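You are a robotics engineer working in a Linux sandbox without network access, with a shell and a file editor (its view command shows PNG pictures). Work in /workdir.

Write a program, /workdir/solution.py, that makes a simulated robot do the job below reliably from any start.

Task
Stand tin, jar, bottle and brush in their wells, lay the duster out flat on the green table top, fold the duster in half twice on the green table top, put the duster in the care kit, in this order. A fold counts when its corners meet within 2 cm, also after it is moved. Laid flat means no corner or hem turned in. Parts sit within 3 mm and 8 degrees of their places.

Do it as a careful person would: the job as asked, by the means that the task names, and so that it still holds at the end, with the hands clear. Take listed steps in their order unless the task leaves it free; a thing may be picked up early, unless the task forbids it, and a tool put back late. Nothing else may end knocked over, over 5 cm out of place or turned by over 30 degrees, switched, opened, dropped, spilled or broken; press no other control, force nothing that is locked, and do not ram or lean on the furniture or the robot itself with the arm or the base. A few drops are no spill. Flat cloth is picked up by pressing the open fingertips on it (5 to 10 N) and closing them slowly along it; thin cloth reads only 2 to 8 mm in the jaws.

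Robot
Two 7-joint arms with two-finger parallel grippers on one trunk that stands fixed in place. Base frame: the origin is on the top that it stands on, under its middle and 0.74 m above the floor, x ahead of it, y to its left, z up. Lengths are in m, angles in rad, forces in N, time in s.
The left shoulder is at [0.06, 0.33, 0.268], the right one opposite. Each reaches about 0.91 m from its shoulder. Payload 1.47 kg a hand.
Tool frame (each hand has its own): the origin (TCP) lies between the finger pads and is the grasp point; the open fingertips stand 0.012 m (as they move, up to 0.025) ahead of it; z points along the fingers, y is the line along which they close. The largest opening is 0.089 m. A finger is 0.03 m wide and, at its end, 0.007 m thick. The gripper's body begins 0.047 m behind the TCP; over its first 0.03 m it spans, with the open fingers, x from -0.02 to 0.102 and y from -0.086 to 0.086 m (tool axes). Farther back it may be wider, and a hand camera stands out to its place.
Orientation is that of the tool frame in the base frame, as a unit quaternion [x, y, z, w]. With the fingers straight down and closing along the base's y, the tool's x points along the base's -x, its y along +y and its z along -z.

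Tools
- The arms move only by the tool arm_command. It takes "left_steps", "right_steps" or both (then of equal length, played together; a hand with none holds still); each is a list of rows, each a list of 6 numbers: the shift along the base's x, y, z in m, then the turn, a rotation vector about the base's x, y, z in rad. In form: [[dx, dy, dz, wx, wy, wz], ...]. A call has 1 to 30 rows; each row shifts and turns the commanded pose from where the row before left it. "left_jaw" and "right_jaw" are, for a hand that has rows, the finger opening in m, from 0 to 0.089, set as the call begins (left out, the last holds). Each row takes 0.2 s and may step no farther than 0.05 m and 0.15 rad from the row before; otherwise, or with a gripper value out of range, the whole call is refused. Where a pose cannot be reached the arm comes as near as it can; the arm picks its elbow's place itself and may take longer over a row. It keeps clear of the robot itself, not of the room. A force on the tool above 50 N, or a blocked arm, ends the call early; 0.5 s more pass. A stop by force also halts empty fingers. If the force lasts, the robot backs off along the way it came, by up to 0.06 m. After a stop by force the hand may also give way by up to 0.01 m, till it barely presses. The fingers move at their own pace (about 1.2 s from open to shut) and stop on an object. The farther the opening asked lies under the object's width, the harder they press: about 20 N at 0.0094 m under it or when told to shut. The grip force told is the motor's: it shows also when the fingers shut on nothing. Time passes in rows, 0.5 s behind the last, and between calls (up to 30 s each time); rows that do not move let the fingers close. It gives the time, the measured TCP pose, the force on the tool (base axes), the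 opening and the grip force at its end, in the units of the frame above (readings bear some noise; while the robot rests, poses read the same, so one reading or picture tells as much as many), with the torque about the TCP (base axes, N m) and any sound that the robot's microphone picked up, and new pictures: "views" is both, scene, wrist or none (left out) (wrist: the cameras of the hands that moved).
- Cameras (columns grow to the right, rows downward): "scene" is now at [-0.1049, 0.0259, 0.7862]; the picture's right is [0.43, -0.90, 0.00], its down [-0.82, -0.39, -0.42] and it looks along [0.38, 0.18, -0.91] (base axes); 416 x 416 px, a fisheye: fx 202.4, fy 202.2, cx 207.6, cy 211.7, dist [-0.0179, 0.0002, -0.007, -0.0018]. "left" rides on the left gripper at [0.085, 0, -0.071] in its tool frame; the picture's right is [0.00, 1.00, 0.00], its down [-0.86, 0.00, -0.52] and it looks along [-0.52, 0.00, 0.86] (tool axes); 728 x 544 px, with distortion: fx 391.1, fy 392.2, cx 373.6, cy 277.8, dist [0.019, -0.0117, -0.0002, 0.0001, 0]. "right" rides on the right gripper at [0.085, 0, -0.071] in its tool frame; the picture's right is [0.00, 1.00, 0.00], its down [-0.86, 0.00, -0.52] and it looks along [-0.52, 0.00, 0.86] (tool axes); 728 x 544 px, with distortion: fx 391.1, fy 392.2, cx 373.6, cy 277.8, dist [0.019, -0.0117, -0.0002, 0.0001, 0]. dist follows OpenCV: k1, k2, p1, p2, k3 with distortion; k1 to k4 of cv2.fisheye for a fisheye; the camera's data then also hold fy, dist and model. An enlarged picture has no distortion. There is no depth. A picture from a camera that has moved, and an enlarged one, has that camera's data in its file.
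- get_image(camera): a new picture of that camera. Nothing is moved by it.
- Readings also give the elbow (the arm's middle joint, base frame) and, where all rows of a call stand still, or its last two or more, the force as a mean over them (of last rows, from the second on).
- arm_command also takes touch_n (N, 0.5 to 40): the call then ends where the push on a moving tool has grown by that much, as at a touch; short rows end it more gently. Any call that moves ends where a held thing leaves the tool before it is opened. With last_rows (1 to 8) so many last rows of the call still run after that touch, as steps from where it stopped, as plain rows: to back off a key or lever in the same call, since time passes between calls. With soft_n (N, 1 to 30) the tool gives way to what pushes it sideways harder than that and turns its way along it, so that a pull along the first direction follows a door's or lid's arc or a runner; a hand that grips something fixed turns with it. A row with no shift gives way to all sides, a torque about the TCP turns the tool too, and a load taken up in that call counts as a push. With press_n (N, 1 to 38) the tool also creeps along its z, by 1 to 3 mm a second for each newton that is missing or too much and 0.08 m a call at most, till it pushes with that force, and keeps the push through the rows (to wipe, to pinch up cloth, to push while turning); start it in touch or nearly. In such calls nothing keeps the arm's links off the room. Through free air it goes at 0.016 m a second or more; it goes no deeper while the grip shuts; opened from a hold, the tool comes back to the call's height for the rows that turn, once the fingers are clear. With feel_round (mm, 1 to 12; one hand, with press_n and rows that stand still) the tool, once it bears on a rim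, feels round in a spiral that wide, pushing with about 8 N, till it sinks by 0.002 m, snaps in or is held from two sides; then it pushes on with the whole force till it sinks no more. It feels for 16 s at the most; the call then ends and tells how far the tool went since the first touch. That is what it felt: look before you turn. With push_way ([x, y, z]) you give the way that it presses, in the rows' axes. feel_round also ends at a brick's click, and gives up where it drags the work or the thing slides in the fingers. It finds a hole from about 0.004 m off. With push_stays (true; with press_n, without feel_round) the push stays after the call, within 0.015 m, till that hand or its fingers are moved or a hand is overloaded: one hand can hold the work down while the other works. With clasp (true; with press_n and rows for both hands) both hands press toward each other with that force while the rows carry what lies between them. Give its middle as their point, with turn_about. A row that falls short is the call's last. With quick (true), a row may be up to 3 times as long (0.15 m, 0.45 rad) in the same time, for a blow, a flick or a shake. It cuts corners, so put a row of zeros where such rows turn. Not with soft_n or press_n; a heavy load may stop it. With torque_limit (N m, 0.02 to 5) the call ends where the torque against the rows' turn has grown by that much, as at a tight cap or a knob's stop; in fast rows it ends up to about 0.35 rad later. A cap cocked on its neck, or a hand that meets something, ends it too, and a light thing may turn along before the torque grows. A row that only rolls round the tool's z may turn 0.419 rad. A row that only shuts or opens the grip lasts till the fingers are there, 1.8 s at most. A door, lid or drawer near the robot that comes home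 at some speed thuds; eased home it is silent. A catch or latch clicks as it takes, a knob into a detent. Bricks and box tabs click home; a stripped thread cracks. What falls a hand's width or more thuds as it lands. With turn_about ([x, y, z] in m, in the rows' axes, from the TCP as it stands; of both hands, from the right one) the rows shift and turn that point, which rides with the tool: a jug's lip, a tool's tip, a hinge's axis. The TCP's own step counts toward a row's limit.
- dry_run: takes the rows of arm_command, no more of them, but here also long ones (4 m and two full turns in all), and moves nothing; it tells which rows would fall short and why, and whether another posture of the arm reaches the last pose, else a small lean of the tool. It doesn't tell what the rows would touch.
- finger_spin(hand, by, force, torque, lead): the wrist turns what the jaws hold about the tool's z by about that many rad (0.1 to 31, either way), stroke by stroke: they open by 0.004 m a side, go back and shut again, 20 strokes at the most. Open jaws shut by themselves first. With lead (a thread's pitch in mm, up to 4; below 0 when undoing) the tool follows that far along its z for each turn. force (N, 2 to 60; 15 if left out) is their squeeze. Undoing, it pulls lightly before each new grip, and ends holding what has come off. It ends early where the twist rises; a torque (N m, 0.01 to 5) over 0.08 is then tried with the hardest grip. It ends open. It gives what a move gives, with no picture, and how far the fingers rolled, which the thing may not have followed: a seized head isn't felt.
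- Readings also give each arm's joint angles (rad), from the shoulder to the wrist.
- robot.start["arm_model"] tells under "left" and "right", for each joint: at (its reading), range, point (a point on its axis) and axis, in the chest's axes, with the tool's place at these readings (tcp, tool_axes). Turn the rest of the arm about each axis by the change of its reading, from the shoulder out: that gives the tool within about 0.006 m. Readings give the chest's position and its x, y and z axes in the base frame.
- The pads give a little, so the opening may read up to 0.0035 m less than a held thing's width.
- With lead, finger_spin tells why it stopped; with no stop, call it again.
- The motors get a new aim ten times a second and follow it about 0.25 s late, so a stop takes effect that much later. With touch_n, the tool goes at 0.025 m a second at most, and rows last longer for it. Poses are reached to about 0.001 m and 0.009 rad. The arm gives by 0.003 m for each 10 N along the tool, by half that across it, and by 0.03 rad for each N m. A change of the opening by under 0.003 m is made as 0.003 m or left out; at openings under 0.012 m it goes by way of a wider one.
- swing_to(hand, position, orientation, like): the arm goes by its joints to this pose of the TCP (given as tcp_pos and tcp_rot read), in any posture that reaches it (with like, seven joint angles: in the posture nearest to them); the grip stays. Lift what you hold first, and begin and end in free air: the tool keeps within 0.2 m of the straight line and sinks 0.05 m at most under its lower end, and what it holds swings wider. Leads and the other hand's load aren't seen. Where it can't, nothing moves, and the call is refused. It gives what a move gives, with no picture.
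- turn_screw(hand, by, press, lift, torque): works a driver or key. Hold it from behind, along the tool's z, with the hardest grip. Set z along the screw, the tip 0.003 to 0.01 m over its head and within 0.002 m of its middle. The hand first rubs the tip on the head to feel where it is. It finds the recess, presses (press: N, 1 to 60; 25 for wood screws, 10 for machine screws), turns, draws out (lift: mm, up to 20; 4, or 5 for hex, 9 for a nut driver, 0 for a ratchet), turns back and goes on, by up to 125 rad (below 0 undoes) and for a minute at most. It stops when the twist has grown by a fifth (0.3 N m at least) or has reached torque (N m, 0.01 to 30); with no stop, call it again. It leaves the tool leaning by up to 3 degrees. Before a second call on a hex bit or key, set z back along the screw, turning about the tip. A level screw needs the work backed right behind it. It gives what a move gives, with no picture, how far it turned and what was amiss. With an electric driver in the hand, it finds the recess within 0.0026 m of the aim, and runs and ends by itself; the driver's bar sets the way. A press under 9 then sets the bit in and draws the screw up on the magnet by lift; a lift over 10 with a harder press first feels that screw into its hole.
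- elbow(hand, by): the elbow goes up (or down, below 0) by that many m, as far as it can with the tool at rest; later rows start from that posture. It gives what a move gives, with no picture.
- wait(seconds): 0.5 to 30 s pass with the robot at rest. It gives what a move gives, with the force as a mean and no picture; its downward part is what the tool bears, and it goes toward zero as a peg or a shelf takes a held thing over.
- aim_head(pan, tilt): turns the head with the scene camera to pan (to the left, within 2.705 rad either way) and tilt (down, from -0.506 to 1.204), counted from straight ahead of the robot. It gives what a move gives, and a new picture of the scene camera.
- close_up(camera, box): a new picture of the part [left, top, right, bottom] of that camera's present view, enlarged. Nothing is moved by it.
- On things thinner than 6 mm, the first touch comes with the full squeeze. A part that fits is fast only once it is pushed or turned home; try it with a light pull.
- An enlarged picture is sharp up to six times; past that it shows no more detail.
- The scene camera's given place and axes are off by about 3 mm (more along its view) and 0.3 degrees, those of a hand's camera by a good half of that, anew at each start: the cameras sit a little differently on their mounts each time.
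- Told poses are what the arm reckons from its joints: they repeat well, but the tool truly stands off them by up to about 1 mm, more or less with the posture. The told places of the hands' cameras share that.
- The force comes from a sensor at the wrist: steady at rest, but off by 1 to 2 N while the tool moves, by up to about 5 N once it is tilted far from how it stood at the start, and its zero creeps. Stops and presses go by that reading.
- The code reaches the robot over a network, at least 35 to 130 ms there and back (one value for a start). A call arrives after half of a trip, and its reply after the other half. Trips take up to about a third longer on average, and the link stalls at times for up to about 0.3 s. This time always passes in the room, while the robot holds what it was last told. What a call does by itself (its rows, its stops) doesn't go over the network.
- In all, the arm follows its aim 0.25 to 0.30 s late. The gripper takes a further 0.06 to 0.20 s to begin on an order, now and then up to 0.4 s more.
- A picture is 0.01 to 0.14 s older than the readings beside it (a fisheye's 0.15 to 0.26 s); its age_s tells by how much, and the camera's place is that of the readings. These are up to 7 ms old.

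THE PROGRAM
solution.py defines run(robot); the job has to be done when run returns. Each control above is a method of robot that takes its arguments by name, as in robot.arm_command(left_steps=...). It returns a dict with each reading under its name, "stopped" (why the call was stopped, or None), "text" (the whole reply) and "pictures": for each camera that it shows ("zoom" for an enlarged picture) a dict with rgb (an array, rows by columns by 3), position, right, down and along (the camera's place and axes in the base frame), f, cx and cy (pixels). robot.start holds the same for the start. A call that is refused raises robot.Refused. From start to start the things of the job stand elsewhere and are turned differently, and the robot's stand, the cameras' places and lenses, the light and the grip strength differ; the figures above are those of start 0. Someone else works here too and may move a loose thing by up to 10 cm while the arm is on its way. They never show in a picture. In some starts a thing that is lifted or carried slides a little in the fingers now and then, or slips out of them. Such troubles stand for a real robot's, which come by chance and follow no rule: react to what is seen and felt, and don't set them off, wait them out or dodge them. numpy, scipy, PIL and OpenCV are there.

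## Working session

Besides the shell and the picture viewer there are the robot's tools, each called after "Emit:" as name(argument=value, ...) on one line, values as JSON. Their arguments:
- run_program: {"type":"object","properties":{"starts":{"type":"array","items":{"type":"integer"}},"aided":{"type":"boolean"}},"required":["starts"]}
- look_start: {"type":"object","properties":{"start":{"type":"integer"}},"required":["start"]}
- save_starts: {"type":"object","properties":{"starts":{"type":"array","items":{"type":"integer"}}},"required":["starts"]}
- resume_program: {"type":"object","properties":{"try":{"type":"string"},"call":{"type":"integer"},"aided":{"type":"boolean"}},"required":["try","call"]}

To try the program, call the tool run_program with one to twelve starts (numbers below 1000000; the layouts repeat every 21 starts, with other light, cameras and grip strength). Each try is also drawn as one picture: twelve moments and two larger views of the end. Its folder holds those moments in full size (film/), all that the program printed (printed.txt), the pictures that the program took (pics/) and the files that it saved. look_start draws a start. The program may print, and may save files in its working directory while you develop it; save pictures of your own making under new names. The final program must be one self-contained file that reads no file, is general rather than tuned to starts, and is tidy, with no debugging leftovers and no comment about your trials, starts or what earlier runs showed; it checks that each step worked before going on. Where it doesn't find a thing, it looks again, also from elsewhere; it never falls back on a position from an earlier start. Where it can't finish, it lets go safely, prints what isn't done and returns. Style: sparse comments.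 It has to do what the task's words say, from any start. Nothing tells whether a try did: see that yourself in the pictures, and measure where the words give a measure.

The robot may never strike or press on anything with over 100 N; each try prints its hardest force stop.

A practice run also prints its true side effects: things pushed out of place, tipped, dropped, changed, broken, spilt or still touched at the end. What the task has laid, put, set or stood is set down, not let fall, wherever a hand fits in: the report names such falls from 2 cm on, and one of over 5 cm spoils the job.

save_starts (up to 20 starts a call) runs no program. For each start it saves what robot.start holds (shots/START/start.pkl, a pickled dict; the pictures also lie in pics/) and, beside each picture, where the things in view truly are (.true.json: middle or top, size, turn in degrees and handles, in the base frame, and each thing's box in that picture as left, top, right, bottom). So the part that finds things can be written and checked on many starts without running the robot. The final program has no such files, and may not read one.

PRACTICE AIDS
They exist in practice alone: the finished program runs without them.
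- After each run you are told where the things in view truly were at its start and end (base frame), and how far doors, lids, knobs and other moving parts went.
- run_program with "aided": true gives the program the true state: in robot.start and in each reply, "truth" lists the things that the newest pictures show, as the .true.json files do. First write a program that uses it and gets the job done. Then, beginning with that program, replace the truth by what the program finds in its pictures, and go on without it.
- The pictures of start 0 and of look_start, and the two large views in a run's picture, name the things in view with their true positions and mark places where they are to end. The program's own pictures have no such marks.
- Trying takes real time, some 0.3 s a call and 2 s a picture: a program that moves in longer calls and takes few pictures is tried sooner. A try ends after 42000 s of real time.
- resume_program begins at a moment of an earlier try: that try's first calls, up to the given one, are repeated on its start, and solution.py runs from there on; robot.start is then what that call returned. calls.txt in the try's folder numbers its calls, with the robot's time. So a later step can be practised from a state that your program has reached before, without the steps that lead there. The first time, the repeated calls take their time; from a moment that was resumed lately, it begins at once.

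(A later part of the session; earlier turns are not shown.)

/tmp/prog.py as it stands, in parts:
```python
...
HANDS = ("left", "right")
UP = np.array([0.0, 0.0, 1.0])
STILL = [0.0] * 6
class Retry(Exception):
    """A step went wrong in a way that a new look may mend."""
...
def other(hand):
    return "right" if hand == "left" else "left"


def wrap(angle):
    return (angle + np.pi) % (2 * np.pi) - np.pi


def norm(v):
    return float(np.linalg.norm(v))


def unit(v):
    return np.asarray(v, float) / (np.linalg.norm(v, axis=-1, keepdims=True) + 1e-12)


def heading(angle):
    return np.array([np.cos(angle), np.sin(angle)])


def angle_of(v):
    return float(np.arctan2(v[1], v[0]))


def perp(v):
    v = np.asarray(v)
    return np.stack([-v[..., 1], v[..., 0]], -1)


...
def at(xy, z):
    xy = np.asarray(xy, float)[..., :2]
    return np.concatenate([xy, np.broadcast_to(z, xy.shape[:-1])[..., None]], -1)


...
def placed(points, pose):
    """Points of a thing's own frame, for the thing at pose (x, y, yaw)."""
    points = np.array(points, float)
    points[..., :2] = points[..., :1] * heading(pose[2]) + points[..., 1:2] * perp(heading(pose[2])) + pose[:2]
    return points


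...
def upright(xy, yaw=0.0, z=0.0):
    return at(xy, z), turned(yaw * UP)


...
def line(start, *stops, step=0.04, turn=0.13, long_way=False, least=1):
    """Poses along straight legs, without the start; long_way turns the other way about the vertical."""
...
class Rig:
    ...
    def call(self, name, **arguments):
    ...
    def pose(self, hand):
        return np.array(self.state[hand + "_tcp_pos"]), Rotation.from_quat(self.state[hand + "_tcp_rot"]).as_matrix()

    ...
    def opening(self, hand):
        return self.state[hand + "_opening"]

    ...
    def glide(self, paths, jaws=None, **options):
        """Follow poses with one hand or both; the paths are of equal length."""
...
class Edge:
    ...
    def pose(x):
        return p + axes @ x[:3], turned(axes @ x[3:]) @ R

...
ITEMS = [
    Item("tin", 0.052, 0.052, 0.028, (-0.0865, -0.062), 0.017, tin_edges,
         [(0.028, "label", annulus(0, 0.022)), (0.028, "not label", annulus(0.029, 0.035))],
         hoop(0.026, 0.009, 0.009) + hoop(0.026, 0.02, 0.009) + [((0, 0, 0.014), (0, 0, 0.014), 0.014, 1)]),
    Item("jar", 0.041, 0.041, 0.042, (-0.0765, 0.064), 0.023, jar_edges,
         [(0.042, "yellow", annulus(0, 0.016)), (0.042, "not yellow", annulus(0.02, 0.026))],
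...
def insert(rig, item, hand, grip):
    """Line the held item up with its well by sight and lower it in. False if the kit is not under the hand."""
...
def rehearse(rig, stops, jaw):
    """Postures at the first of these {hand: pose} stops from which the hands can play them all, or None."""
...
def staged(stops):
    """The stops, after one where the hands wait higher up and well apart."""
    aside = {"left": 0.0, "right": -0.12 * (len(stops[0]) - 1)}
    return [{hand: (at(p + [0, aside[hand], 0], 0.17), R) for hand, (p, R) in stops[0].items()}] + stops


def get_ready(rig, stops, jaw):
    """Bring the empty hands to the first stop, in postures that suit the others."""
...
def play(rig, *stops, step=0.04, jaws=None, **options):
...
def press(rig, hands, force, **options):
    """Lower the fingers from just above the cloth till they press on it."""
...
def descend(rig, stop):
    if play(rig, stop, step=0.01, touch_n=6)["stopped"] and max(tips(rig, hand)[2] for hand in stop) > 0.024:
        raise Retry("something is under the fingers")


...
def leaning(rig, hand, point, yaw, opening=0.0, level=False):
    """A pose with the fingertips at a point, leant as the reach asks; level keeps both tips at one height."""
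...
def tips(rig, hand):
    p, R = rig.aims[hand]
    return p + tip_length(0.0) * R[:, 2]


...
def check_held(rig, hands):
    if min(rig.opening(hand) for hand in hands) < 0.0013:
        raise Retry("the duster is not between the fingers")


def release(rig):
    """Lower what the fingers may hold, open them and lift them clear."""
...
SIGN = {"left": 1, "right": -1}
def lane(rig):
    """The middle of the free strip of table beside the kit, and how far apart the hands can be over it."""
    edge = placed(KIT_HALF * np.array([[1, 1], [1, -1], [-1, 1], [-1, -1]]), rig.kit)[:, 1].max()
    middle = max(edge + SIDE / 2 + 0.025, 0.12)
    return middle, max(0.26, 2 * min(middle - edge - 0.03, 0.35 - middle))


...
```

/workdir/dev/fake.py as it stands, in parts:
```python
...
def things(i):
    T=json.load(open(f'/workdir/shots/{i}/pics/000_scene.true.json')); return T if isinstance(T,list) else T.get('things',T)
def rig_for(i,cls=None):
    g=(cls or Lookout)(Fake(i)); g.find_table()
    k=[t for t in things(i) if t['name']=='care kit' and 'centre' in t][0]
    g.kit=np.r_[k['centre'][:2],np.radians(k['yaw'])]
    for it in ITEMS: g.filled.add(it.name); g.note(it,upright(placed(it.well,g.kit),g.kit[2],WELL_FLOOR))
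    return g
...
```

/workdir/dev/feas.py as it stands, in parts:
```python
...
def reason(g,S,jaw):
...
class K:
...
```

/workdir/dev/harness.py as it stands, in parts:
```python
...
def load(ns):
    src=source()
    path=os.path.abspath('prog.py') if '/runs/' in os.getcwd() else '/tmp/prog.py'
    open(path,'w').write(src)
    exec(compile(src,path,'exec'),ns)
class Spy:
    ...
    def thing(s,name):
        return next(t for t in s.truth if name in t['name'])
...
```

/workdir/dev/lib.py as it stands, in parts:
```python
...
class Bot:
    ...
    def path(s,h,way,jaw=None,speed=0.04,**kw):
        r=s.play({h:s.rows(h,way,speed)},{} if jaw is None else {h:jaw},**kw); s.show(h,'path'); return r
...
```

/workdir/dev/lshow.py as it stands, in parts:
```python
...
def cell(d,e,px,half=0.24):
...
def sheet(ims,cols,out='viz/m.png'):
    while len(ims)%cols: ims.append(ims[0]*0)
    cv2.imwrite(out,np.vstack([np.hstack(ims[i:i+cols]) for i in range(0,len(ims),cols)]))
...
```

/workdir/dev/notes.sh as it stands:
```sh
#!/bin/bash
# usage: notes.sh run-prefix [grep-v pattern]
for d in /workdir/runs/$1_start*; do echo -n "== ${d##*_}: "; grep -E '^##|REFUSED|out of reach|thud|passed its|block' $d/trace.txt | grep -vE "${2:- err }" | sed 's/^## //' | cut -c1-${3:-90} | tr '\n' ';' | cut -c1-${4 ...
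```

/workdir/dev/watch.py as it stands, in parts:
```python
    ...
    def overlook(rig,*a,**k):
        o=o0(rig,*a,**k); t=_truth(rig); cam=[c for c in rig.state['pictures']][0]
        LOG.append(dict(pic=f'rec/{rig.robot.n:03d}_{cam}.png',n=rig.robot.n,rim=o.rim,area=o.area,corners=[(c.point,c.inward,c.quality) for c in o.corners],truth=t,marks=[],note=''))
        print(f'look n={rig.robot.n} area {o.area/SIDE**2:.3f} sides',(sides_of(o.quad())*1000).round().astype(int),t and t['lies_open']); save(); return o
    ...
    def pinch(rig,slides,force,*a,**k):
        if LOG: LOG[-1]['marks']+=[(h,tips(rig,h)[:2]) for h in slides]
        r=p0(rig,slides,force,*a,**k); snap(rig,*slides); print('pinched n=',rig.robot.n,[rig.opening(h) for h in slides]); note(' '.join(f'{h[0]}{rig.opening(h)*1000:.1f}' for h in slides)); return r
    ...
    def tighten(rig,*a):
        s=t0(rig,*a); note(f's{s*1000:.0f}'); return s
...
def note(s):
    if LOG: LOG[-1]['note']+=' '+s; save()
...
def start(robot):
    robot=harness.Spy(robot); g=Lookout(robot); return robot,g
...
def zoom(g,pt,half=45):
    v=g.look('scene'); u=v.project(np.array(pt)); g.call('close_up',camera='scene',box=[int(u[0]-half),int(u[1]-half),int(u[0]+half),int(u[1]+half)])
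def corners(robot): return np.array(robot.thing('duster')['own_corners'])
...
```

View /workdir/viz/m.png

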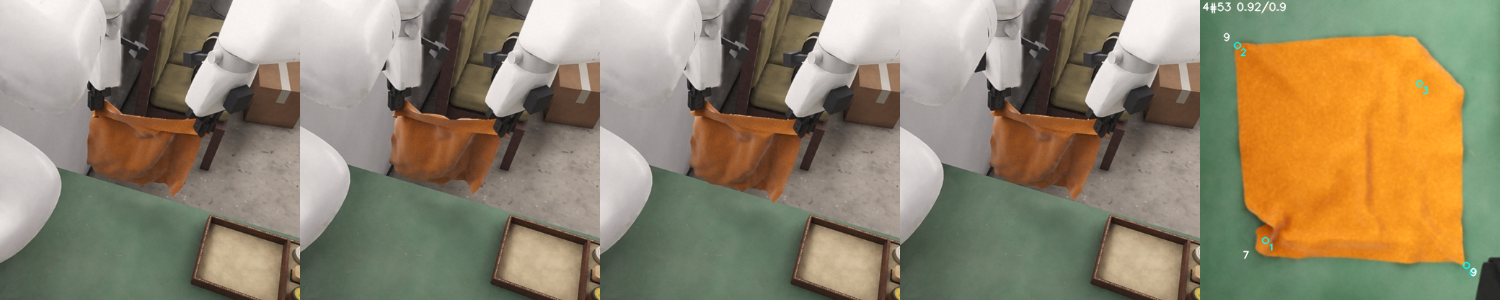

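```bash
cd /workdir; python - <<'EOF'
import sys; sys.path.insert(0,'dev')
from fake import *
for i in range(21):
    g=rig_for(i); T=things(i); t=[t for t in T if 'table' in t['name']][0]
    k=placed(KIT_HALF*np.array([[1,1],[1,-1],[-1,1],[-1,-1]]),g.kit)
    print(i,g.table.round(3),'kit x %.2f..%.2f y %.3f..%.3f'%(k[:,0].min(),k[:,0].max(),k[:,1].min(),k[:,1].max()),'yaw %.0f'%np.degrees(g.kit[2]),t.get('top',t.get('centre')),t.get('size'),t.get('yaw'))
EOF
grep -n "^\[15[0-9] " -A1 runs/026_start2/trace.txt | cut -c1-220 | tail -8
```

```text
0 [-0.1    0.59  -0.33   0.475] kit x 0.37..0.58 y -0.424..-0.120 yaw 90 [0.25, 0.012, 0.0] [0.68, 0.925] 0.0
1 [-0.145  0.545 -0.395  0.53 ] kit x 0.29..0.51 y -0.353..-0.037 yaw 93 [0.2, 0.062, 0.0] [0.68, 0.925] 0.0
2 [-0.085  0.605 -0.45   0.48 ] kit x 0.34..0.55 y -0.365..-0.057 yaw 89 [0.25, 0.012, 0.0] [0.68, 0.925] 0.0
3 [-0.095  0.595 -0.445  0.48 ] kit x 0.37..0.58 y -0.439..-0.131 yaw 89 [0.25, 0.012, 0.0] [0.68, 0.925] 0.0
4 [-0.095  0.59  -0.445  0.47 ] kit x 0.36..0.56 y -0.392..-0.084 yaw 89 [0.25, 0.012, 0.0] [0.68, 0.925] 0.0
5 [-0.095  0.595 -0.094  0.525] kit x 0.33..0.57 y -0.314..0.010 yaw 96 [0.25, 0.062, 0.0] [0.68, 0.925] 0.0
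6 [-0.095  0.6   -0.44   0.485] kit x 0.35..0.56 y -0.379..-0.071 yaw 89 [0.25, 0.012, 0.0] [0.68, 0.925] 0.0
7 [-0.095  0.595 -0.13   0.48 ] kit x 0.33..0.58 y -0.382..-0.048 yaw -99 [0.25, 0.012, 0.0] [0.68, 0.925] 0.0
8 [-0.141  0.545 -0.025  0.525] kit x 0.29..0.51 y -0.301..0.011 yaw 92 [0.2, 0.062, 0.0] [0.68, 0.925] 0.0
9 [-0.09  0.6  -0.45  0.48] kit x 0.34..0.57 y -0.381..-0.059 yaw 85 [0.25, 0.012, 0.0] [0.68, 0.925] 0.0
10 [-0.095  0.6   -0.315  0.485] kit x 0.31..0.56 y -0.427..-0.097 yaw -98 [0.25, 0.012, 0.0] [0.68, 0.925] 0.0
11 [ 0.095  0.595 -0.44   0.48 ] kit x 0.35..0.56 y -0.418..-0.106 yaw 88 [0.25, 0.012, 0.0] [0.68, 0.925] 0.0
12 [ 0.11   0.595 -0.455  0.475] kit x 0.36..0.58 y -0.331..-0.013 yaw 94 [0.25, 0.012, 0.0] [0.68, 0.925] 0.0
13 [-0.095  0.595 -0.445  0.48 ] kit x 0.35..0.57 y -0.421..-0.105 yaw 93 [0.25, 0.012, 0.0] [0.68, 0.925] 0.0
14 [-0.095  0.595 -0.235  0.48 ] kit x 0.33..0.54 y -0.366..-0.058 yaw 91 [0.25, 0.012, 0.0] [0.68, 0.925] 0.0
15 [-0.09   0.6   -0.09   0.525] kit x 0.34..0.57 y -0.368..-0.050 yaw 94 [0.25, 0.062, 0.0] [0.68, 0.925] 0.0
16 [-0.095  0.59  -0.45   0.475] kit x 0.33..0.57 y -0.354..-0.030 yaw 84 [0.25, 0.012, 0.0] [0.68, 0.925] 0.0
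17 [-0.135  0.56  -0.39   0.53 ] kit x 0.31..0.52 y -0.361..-0.049 yaw 92 [0.2, 0.062, 0.0] [0.68, 0.925] 0.0
18 [-0.1    0.585 -0.445  0.48 ] kit x 0.36..0.58 y -0.351..-0.035 yaw 93 [0.25, 0.012, 0.0] [0.68, 0.925] 0.0
19 [-0.14   0.55  -0.395  0.535] kit x 0.26..0.46 y -0.261..0.047 yaw 89 [0.2, 0.062, 0.0] [0.68, 0.925] 0.0
20 [-0.095  0.6   -0.445  0.48 ] kit x 0.34..0.54 y -0.402..-0.098 yaw 90 [0.25, 0.012, 0.0] [0.68, 0.925] 0.0
```

```bash
cd /workdir; cat > dev/lay.py <<'EOF'
def rot(v,a): return heading(angle_of(v)+a)
def lay_stops(rig, corners, cameras, P):
    jaw=P['jaw']
    across=corners['left'].point-corners['right'].point
    way = np.sign(sum(corner.inward for corner in corners.values()) @ perp(across))
    tw={h:SIGN[h]*way*P['twist'] for h in HANDS}
    along={h:rot(corners[h].inward,SIGN[h]*way*np.pi/4) for h in HANDS}; normal={h:rot(corners[h].inward,-SIGN[h]*way*np.pi/4) for h in HANDS}
    points={h:corners[h].point+P['a']*along[h]+P['n']*normal[h] for h in HANDS}
    across, centre = points["left"] - points["right"], (points["left"] + points["right"]) / 2
    turn, width = wrap(np.pi / 2 - angle_of(across)), norm(across) - 0.015
    middle, most = lane(rig); run=P['run']
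    wipe=P.get('wipe') and way<0
    end = rig.table[1] - 0.055 - (way < 0) * run
    if wipe: run=P['wipe']; end=rig.table[1]+0.015-run
    tip = {hand: angle_of([way, SIGN[hand]]) for hand in HANDS}
    rest = {hand: wrap(tip[hand] - angle_of(-corners[hand].inward) - turn) for hand in HANDS}
    def stop(share, xy, z, span, opening=0.0):
        back = (1 - share) * turn
        return {hand: leaning(rig, hand, at(xy + SIGN[hand] * span / 2 * heading(np.pi / 2 - back), z),
                              tip[hand] - back - (1 - share) * rest[hand] + cameras[hand]+tw[hand], opening, z < 0.04) for hand in HANDS}
    def lay(span):
        path=((-run, 0.12), (-run+0.12, 0.04), (-0.015, 0.012), (0.0, 0.008)) if wipe else ((-run, 0.275), (-0.255, 0.25), (-0.015, 0.01), (0.0, 0.008))
        return [stop(1, np.array([end + way * t, middle]), z, span) for t, z in path]
    hang, slack = np.array([end - way * run, middle]), min(width, 0.22)
    lift = [stop(0, centre, z, norm(across), opening) for z, opening in ((0.06, jaw), (0.012, jaw), (0.035, 0.0))]
    lift += [stop(share, centre + (hang - centre) * share ** 2, z, slack) for share, z in ((0.1, 0.17), (0.55, 0.28), (1, 0.31))]
    return lift, lay, most
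def closing_of(rig,h,toward):
    y=unit(rig.aims[h][1][:2,1]); return y*np.sign(y@toward)
def unpinch(rig,slides,jaw,force):
    press(rig,slides,force)
    rows = {hand + "_steps": [[*(slide / 5).tolist(), 0.0, 0.0, 0.0, 0.0]] * 5 + [STILL] * 2 for hand, slide in slides.items()}
    rig.call("arm_command", **rows, **{hand + "_jaw": jaw for hand in slides}, press_n=force, push_way=[0, 0, -1])
    for h in slides: rig.aims[h]=rig.pose(h)
    rig.glide({h:line(rig.aims[h],(rig.aims[h][0]+0.09*UP,rig.aims[h][1]),least=4) for h in slides})
def lay2(rig,pair,P):
    jaw=P['jaw']
    for order, flips in itertools.product((1, -1), ((0, 0), (np.pi, np.pi), (0, np.pi), (np.pi, 0))):
        cs = dict(zip(HANDS, sorted(pair, key=lambda corner: -corner.point[1])[::order]))
        lift, lay, most = lay_stops(rig, cs, dict(zip(HANDS, flips)), P)
        if get_ready(rig, lift + lay(min(most, 0.25)), jaw): break
    else: note('x'); return False
    descend(rig, lift[1])
    def body(cs): return {h:unit(cs[other(h)].point-cs[h].point)+0.5*cs[h].inward for h in HANDS}
    b=body(cs)
    pinch(rig,{h:P['slide']*jaw/2*closing_of(rig,h,b[h]) for h in HANDS},P['force']); check_held(rig,HANDS)
    play(rig,*lift[2:],step=0.03); span=tighten(rig,max(most,0.28))
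    if P.get('see'): zoom(rig,(tips(rig,'left')+tips(rig,'right'))/2-0.12*UP,70)
    S=lay(span); play(rig,*S,step=0.03)
    way=np.sign(S[-1]['left'][0][0]-S[0]['left'][0][0])
    if P['un']: unpinch(rig,{h:P['unslide']*jaw/2*closing_of(rig,h,np.array([0.5*way,SIGN[h]*(P['twist']<0.3)])) for h in HANDS},P['un'],P['unforce'])
    else: release(rig)
    return True
def true_pair(o,robot,which):
    C=corners(robot)[:,:2]; k=np.argsort(C[:,0]); k=k[:2] if which=='near' else k[2:]
    return [min(o.corners,key=lambda c:norm(c.point-C[i])) for i in k]
def old2(robot):
    robot,g=start(robot); robot.tag='cloth'; g.table=np.array([-0.09,0.602,-0.45,0.478]); g.kit=np.array([0.446,-0.211,1.55]); g.cloth=np.array([[0.4,0.15]]); g.berth=0.008
    g.call('get_image',camera='scene')
    for it in ITEMS:
        try: t=robot.thing(it.name); g.note(it,upright(t['centre'][:2],np.radians(t['yaw'])+np.pi/2,0.0))
        except StopIteration: pass
    return robot,g
A=dict(jaw=0.04,twist=0,a=0.018,n=0.018,run=0.31,slide=1,force=5,un=0.045,unslide=1,unforce=4,see=1)
B=dict(A,twist=np.pi/4,a=0.017,n=0.022,jaw=0.036,slide=0,unslide=1)
C=dict(A,twist=np.pi/2,a=0.021,n=0.021,jaw=0.036,slide=0,unslide=1)
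EOF
cat > solution.py <<'EOF'
import sys; sys.path.insert(0,'/workdir/dev')
import harness; harness.load(globals()); exec(open('/workdir/dev/watch.py').read()); exec(open('/workdir/dev/lay.py').read())
def run(robot):
    robot,g=old2(robot)
    for k,(name,w) in enumerate(zip('BBCCAA',['near','far']*3)):
        o=overlook(g); note(name)
        try: lay2(g,true_pair(o,robot,w),globals()[name])
        except Retry as e: note(str(e)[:25]); release(g)
    overlook(g)
EOF
```

```text
(no output)
```

Emit:
resume_program(try="026_start2", call=158, aided=true)

```text
start 2: the program ran to its end; ended at 449 s after 115 calls; force stops 0; side effects: none; picture: runs/053_start2/film.png
truly, at the start (base frame, m): care kit middle [0.446, -0.211, 0.015], turned 89.0 degrees; horsehair brush middle [0.196, -0.072, 0.018], turned -155.0 degrees; balm tin middle [0.058, -0.196, 0.014], turned 173.0 degrees; wax jar middle [0.232, -0.367, 0.021], turned 79.0 degrees; lotion bottle middle [0.296, -0.381, 0.042], turned 95.0 degrees; duster middle [0.375, 0.19, 0.02], its own corners [[0.407, 0.06, 0.001], [0.388, 0.19, 0.001], [0.276, 0.295, 0.001], [0.43, 0.174, 0.021]], 20% lying open; green table top top [0.25, 0.012, 0.0], turned 0.0 degrees; care kit top [0.447, -0.161, 0.005], turned 89.0 degrees
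truly, at the end (base frame, m): care kit middle [0.446, -0.211, 0.015], turned 89.0 degrees; horsehair brush middle [0.196, -0.072, 0.018], turned -155.0 degrees; balm tin middle [0.058, -0.196, 0.014], turned 173.0 degrees; wax jar middle [0.232, -0.367, 0.021], turned 79.0 degrees; lotion bottle middle [0.296, -0.381, 0.042], turned 95.0 degrees; duster middle [0.444, 0.13, 0.005], its own corners [[0.397, 0.261, 0.006], [0.565, 0.228, 0.005], [0.549, -0.026, 0.007], [0.314, -0.001, 0.001]], 74% lying open; green table top top [0.25, 0.012, 0.0], turned 0.0 degrees; care kit top [0.447, -0.161, 0.005], turned 89.0 degrees
```

```bash
cd /workdir; dev/notes.sh 053 xxx 200 2000; cat > dev/zs.py <<'EOF'
"""zs.py cols px run: logged looks, then the zooms"""
import sys,glob; sys.path.insert(0,'/workdir/dev')
from lshow import *
px=int(sys.argv[2]); ims=[]
for r in sys.argv[3:]:
  for d in glob.glob('/workdir/runs/'+r+'*'):
    L=[(e['n'],cell(d,e,px)) for e in pickle.load(open(d+'/log.pkl','rb'))]
    L+=[(int(f.split('/')[-1][:3]),cv2.resize(cv2.imread(f),(px,px),interpolation=cv2.INTER_AREA)) for f in glob.glob(d+'/rec/*zoom.png')]
    ims+=[im for n,im in sorted(L,key=lambda e:e[0])]
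sheet(ims,int(sys.argv[1]))
EOF
python dev/zs.py 6 250 053
```

```text
== start2: look n=4 area 1.026 sides [289 287 278 288] 0.97;look n=6 area 1.027 sides [290 286 277 286] 0.97;pinched n= 20 [0.002, 0.0044];look n=36 area 0.945 sides [290 277 287 255] 0.88;look n=38 area 0.943 sides [292 277 288 254] 0.88;pinched n= 50 [0.002, 0.0012];look n=57 area 0.932 sides [291 281 281 251] 0.87;pinched n= 68 [0.0024, 0.002];look n=86 area 0.842 sides [286 240 294 248] 0.79;pinched n= 101 [0.0028, 0.0024];look n=115 area 0.785 sides [287 247 278 205] 0.74;
```

View /workdir/viz/m.png

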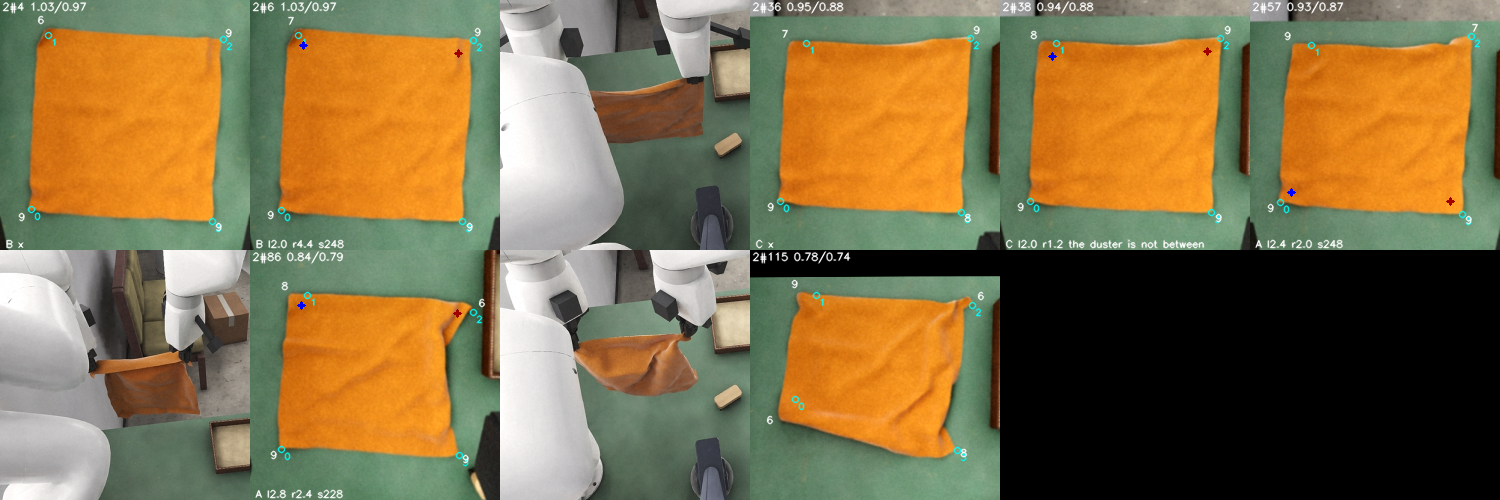

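```bash
cd /workdir; ls runs/053_start2/rec/*.png | xargs -n1 basename | tr '\n' ' '; python - <<'EOF'
import cv2,numpy as np,glob
fs=[f for n in (19,20,49,50) for f in glob.glob(f'runs/053_start2/rec/{n:03d}_*.png')]
cv2.imwrite('viz/m.png',np.hstack([cv2.imread(f)[200:520,210:540] for f in fs]))
EOF
```

```text
001_scene.png 004_left.png 006_left.png 019_left.png 020_right.png 027_scene.png 028_zoom.png 036_left.png 038_left.png 049_left.png 050_right.png 057_left.png 067_left.png 068_right.png 075_scene.png 076_zoom.png 086_left.png 100_left.png 101_right.png 106_scene.png 107_zoom.png 115_left.png 
```

View /workdir/viz/m.png

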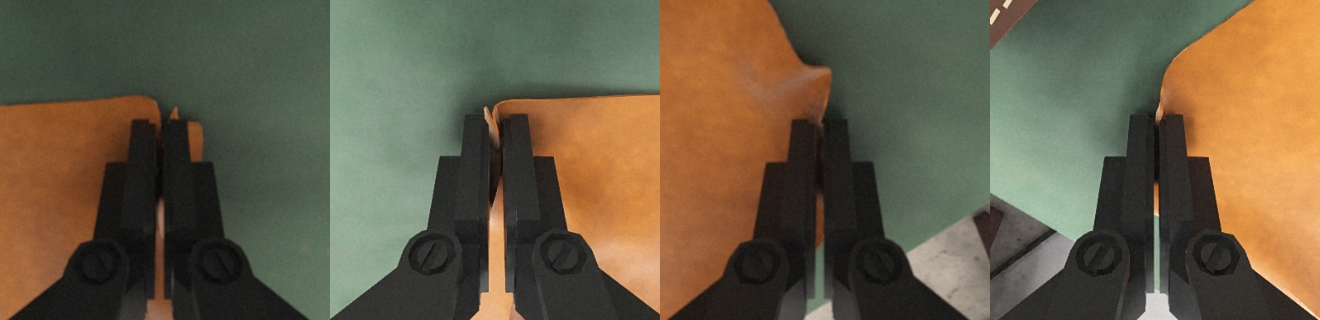

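```bash
cd /workdir; cat >> dev/lay.py <<'EOF'
def check_held(rig,hands):
    if min(rig.opening(h) for h in hands)<0.0006: raise Retry('empty')
def unpinch(rig,slides,jaw,force):
    out={h:at(unit(s),0.0) for h,s in slides.items()}
    play(rig,{h:(rig.aims[h][0]-0.004*UP,rig.aims[h][1]) for h in slides})
    paths={h:[(rig.aims[h][0]+t*out[h]+z*UP,rig.aims[h][1]) for t,z in ((0,0),(0.005,0),(0.011,0),(0.018,0),(0.025,0),(0.032,0),(0.04,0.003),(0.045,0.025),(0.045,0.055),(0.045,0.09))] for h in slides}
    rig.glide(paths,{h:0.024 for h in slides})
def Cn(inner,outer=-0.003,**k):
    c=(inner+outer)/2/np.sqrt(2); return dict(C,a=c,n=c,jaw=inner-outer,**k)
def Bn(inner,outer=-0.003,**k): return dict(B,n=(inner+outer)/2,jaw=inner-outer,**k)
EOF
cat > solution.py <<'EOF'
import sys; sys.path.insert(0,'/workdir/dev')
import harness; harness.load(globals()); exec(open('/workdir/dev/watch.py').read()); exec(open('/workdir/dev/lay.py').read())
def run(robot):
    robot,g=old2(robot)
    for name in ('Cn(0.03)','Cn(0.038)','Bn(0.014)','Bn(0.02)'):
        o=overlook(g); note(name)
        try: lay2(g,true_pair(o,robot,'far'),eval(name))
        except Retry as e: note(str(e)[:25]); release(g)
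    overlook(g)
EOF
```

```text
(no output)
```

Emit:
resume_program(try="026_start2", call=158, aided=true)

```text
start 2: the program ran to its end; ended at 437 s after 98 calls; force stops 0; side effects: none; picture: runs/054_start2/film.png
truly, at the start (base frame, m): care kit middle [0.446, -0.211, 0.015], turned 89.0 degrees; horsehair brush middle [0.196, -0.072, 0.018], turned -155.0 degrees; balm tin middle [0.058, -0.196, 0.014], turned 173.0 degrees; wax jar middle [0.232, -0.367, 0.021], turned 79.0 degrees; lotion bottle middle [0.296, -0.381, 0.042], turned 95.0 degrees; duster middle [0.375, 0.19, 0.02], its own corners [[0.407, 0.06, 0.001], [0.388, 0.19, 0.001], [0.276, 0.295, 0.001], [0.43, 0.174, 0.021]], 20% lying open; green table top top [0.25, 0.012, 0.0], turned 0.0 degrees; care kit top [0.447, -0.161, 0.005], turned 89.0 degrees
truly, at the end (base frame, m): care kit middle [0.446, -0.211, 0.015], turned 89.0 degrees; horsehair brush middle [0.196, -0.072, 0.018], turned -155.0 degrees; balm tin middle [0.058, -0.196, 0.014], turned 173.0 degrees; wax jar middle [0.232, -0.367, 0.021], turned 79.0 degrees; lotion bottle middle [0.296, -0.381, 0.042], turned 95.0 degrees; duster middle [0.433, 0.133, 0.002], its own corners [[0.304, 0.291, 0.005], [0.591, 0.259, 0.015], [0.564, -0.026, 0.001], [0.279, 0.001, 0.007]], 98% lying open; green table top top [0.25, 0.012, 0.0], turned 0.0 degrees; care kit top [0.447, -0.161, 0.005], turned 89.0 degrees
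```

```bash
cd /workdir; python dev/zs.py 5 280 054
```

```text
(no output)
```

View /workdir/viz/m.png

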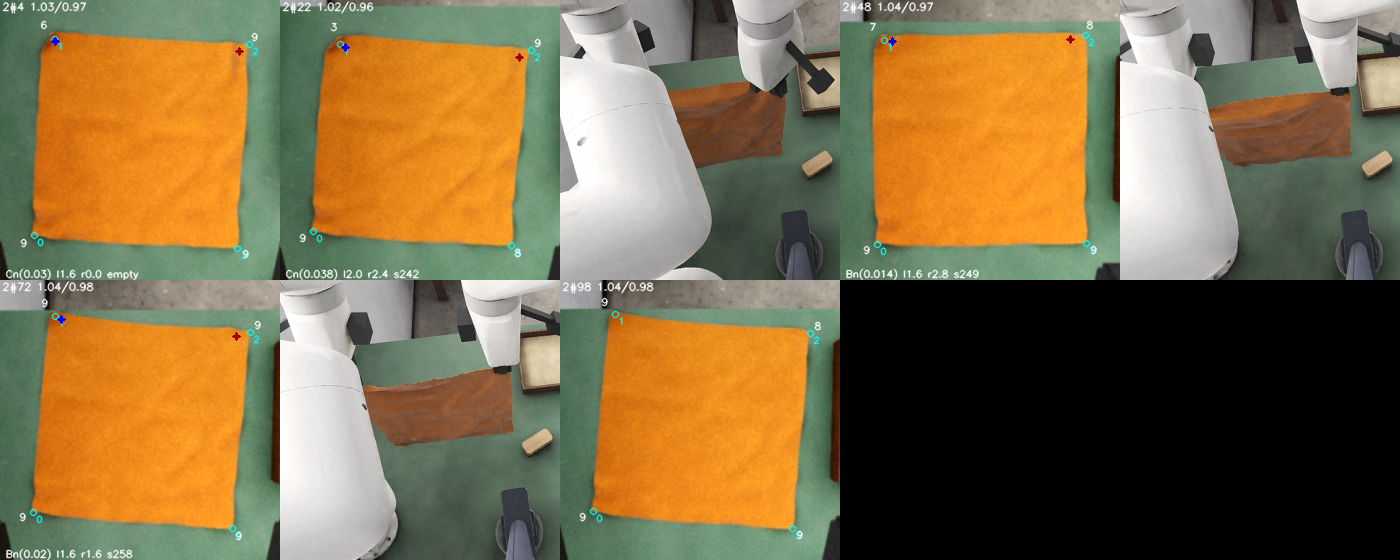

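```bash
cd /workdir; cat > /tmp/f1.py <<'EOF'
import sys; sys.path.insert(0,'/workdir/dev')
from feas import *
exec(open('/workdir/dev/lay.py').read())
def sq(c,yaw):
    return [K(c+SIDE/np.sqrt(2)*heading(yaw+(k+0.5)*np.pi/2),-heading(yaw+(k+0.5)*np.pi/2),1) for k in range(4)]
for i in (4,5,19,1):
    g=rig_for(i); g.berth=0.008; mid=lane(g)[0]; c=np.array([g.table[1]-0.19,mid]); Q=sq(c,0.0)
    print('layout',i,'mid',round(mid,3))
    for nm,pair in (('far',(0,3)),('near',(1,2))):
        for pn in ('Bn(0.02)','Cn(0.038)','Bn(0.02,wipe=0.33)','Cn(0.038,wipe=0.33)'):
            if nm=='far' and 'wipe' in pn: continue
            out=[]
            for flips in ((0,0),(np.pi,np.pi),(0,np.pi),(np.pi,0)):
                lift,lay,most=lay_stops(g,dict(zip(HANDS,[Q[k] for k in pair])),dict(zip(HANDS,flips)),eval(pn))
                S=staged(lift+lay(0.255))
                out.append('OK' if rehearse(g,S,0.03) else reason(g,S,0.03))
            print('  ',nm,pn,out)
EOF
time python /tmp/f1.py
```

```text
layout 4 mid 0.12
   far Bn(0.02) ['OK', 'partner', 'OK', 'OK']
   far Cn(0.038) ['OK', 'OK', 'OK', 'OK']
   near Bn(0.02) ['lq2@5', 'lq2@5', 'lq2@5', 'lq2@5']
   near Cn(0.038) ['lself@9', 'llim6@2', 'lself@9', 'llim6@2']
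   near Bn(0.02,wipe=0.33) ['lself@8', 'lself@8', 'lself@8', 'lself@8']
   near Cn(0.038,wipe=0.33) ['OK', 'llim6@2', 'OK', 'llim6@2']
layout 5 mid 0.18
   far Bn(0.02) ['OK', 'partner', 'OK', 'OK']
   far Cn(0.038) ['rground@1', 'rground@1', 'rground@1', 'rground@1']
   near Bn(0.02) ['lself@1', 'lself@1', 'lself@1', 'lself@1']
   near Cn(0.038) ['lself@9', 'llim6@1', 'lself@9', 'llim6@1']
   near Bn(0.02,wipe=0.33) ['lself@1', 'lself@1', 'lself@1', 'lself@1']
   near Cn(0.038,wipe=0.33) ['OK', 'llim6@1', 'OK', 'llim6@1']
layout 19 mid 0.217
   far Bn(0.02) ['OK', 'partner', 'OK', 'OK']
   far Cn(0.038) ['OK', 'OK', 'OK', 'OK']
   near Bn(0.02) ['llim3@1', 'llim3@1', 'llim3@1', 'llim3@1']
   near Cn(0.038) ['lself@8', 'llim6@1', 'lself@8', 'llim6@1']
   near Bn(0.02,wipe=0.33) ['llim3@1', 'llim3@1', 'llim3@1', 'llim3@1']
   near Cn(0.038,wipe=0.33) ['partner', 'llim6@1', 'partner', 'llim6@1']
layout 1 mid 0.132
   far Bn(0.02) ['OK', 'partner', 'OK', 'OK']
   far Cn(0.038) ['lself@6', 'lself@6', 'lself@6', 'lself@6']
   near Bn(0.02) ['lself@1', 'lself@1', 'lself@1', 'lself@1']
   near Cn(0.038) ['lself@8', 'llim6@2', 'lself@8', 'llim6@2']
   near Bn(0.02,wipe=0.33) ['lself@1', 'lself@1', 'lself@1', 'lself@1']
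   near Cn(0.038,wipe=0.33) ['lself@9', 'llim6@2', 'lself@9', 'llim6@2']
real	0m37.206s
user	0m37.257s
sys	0m0.092s
```

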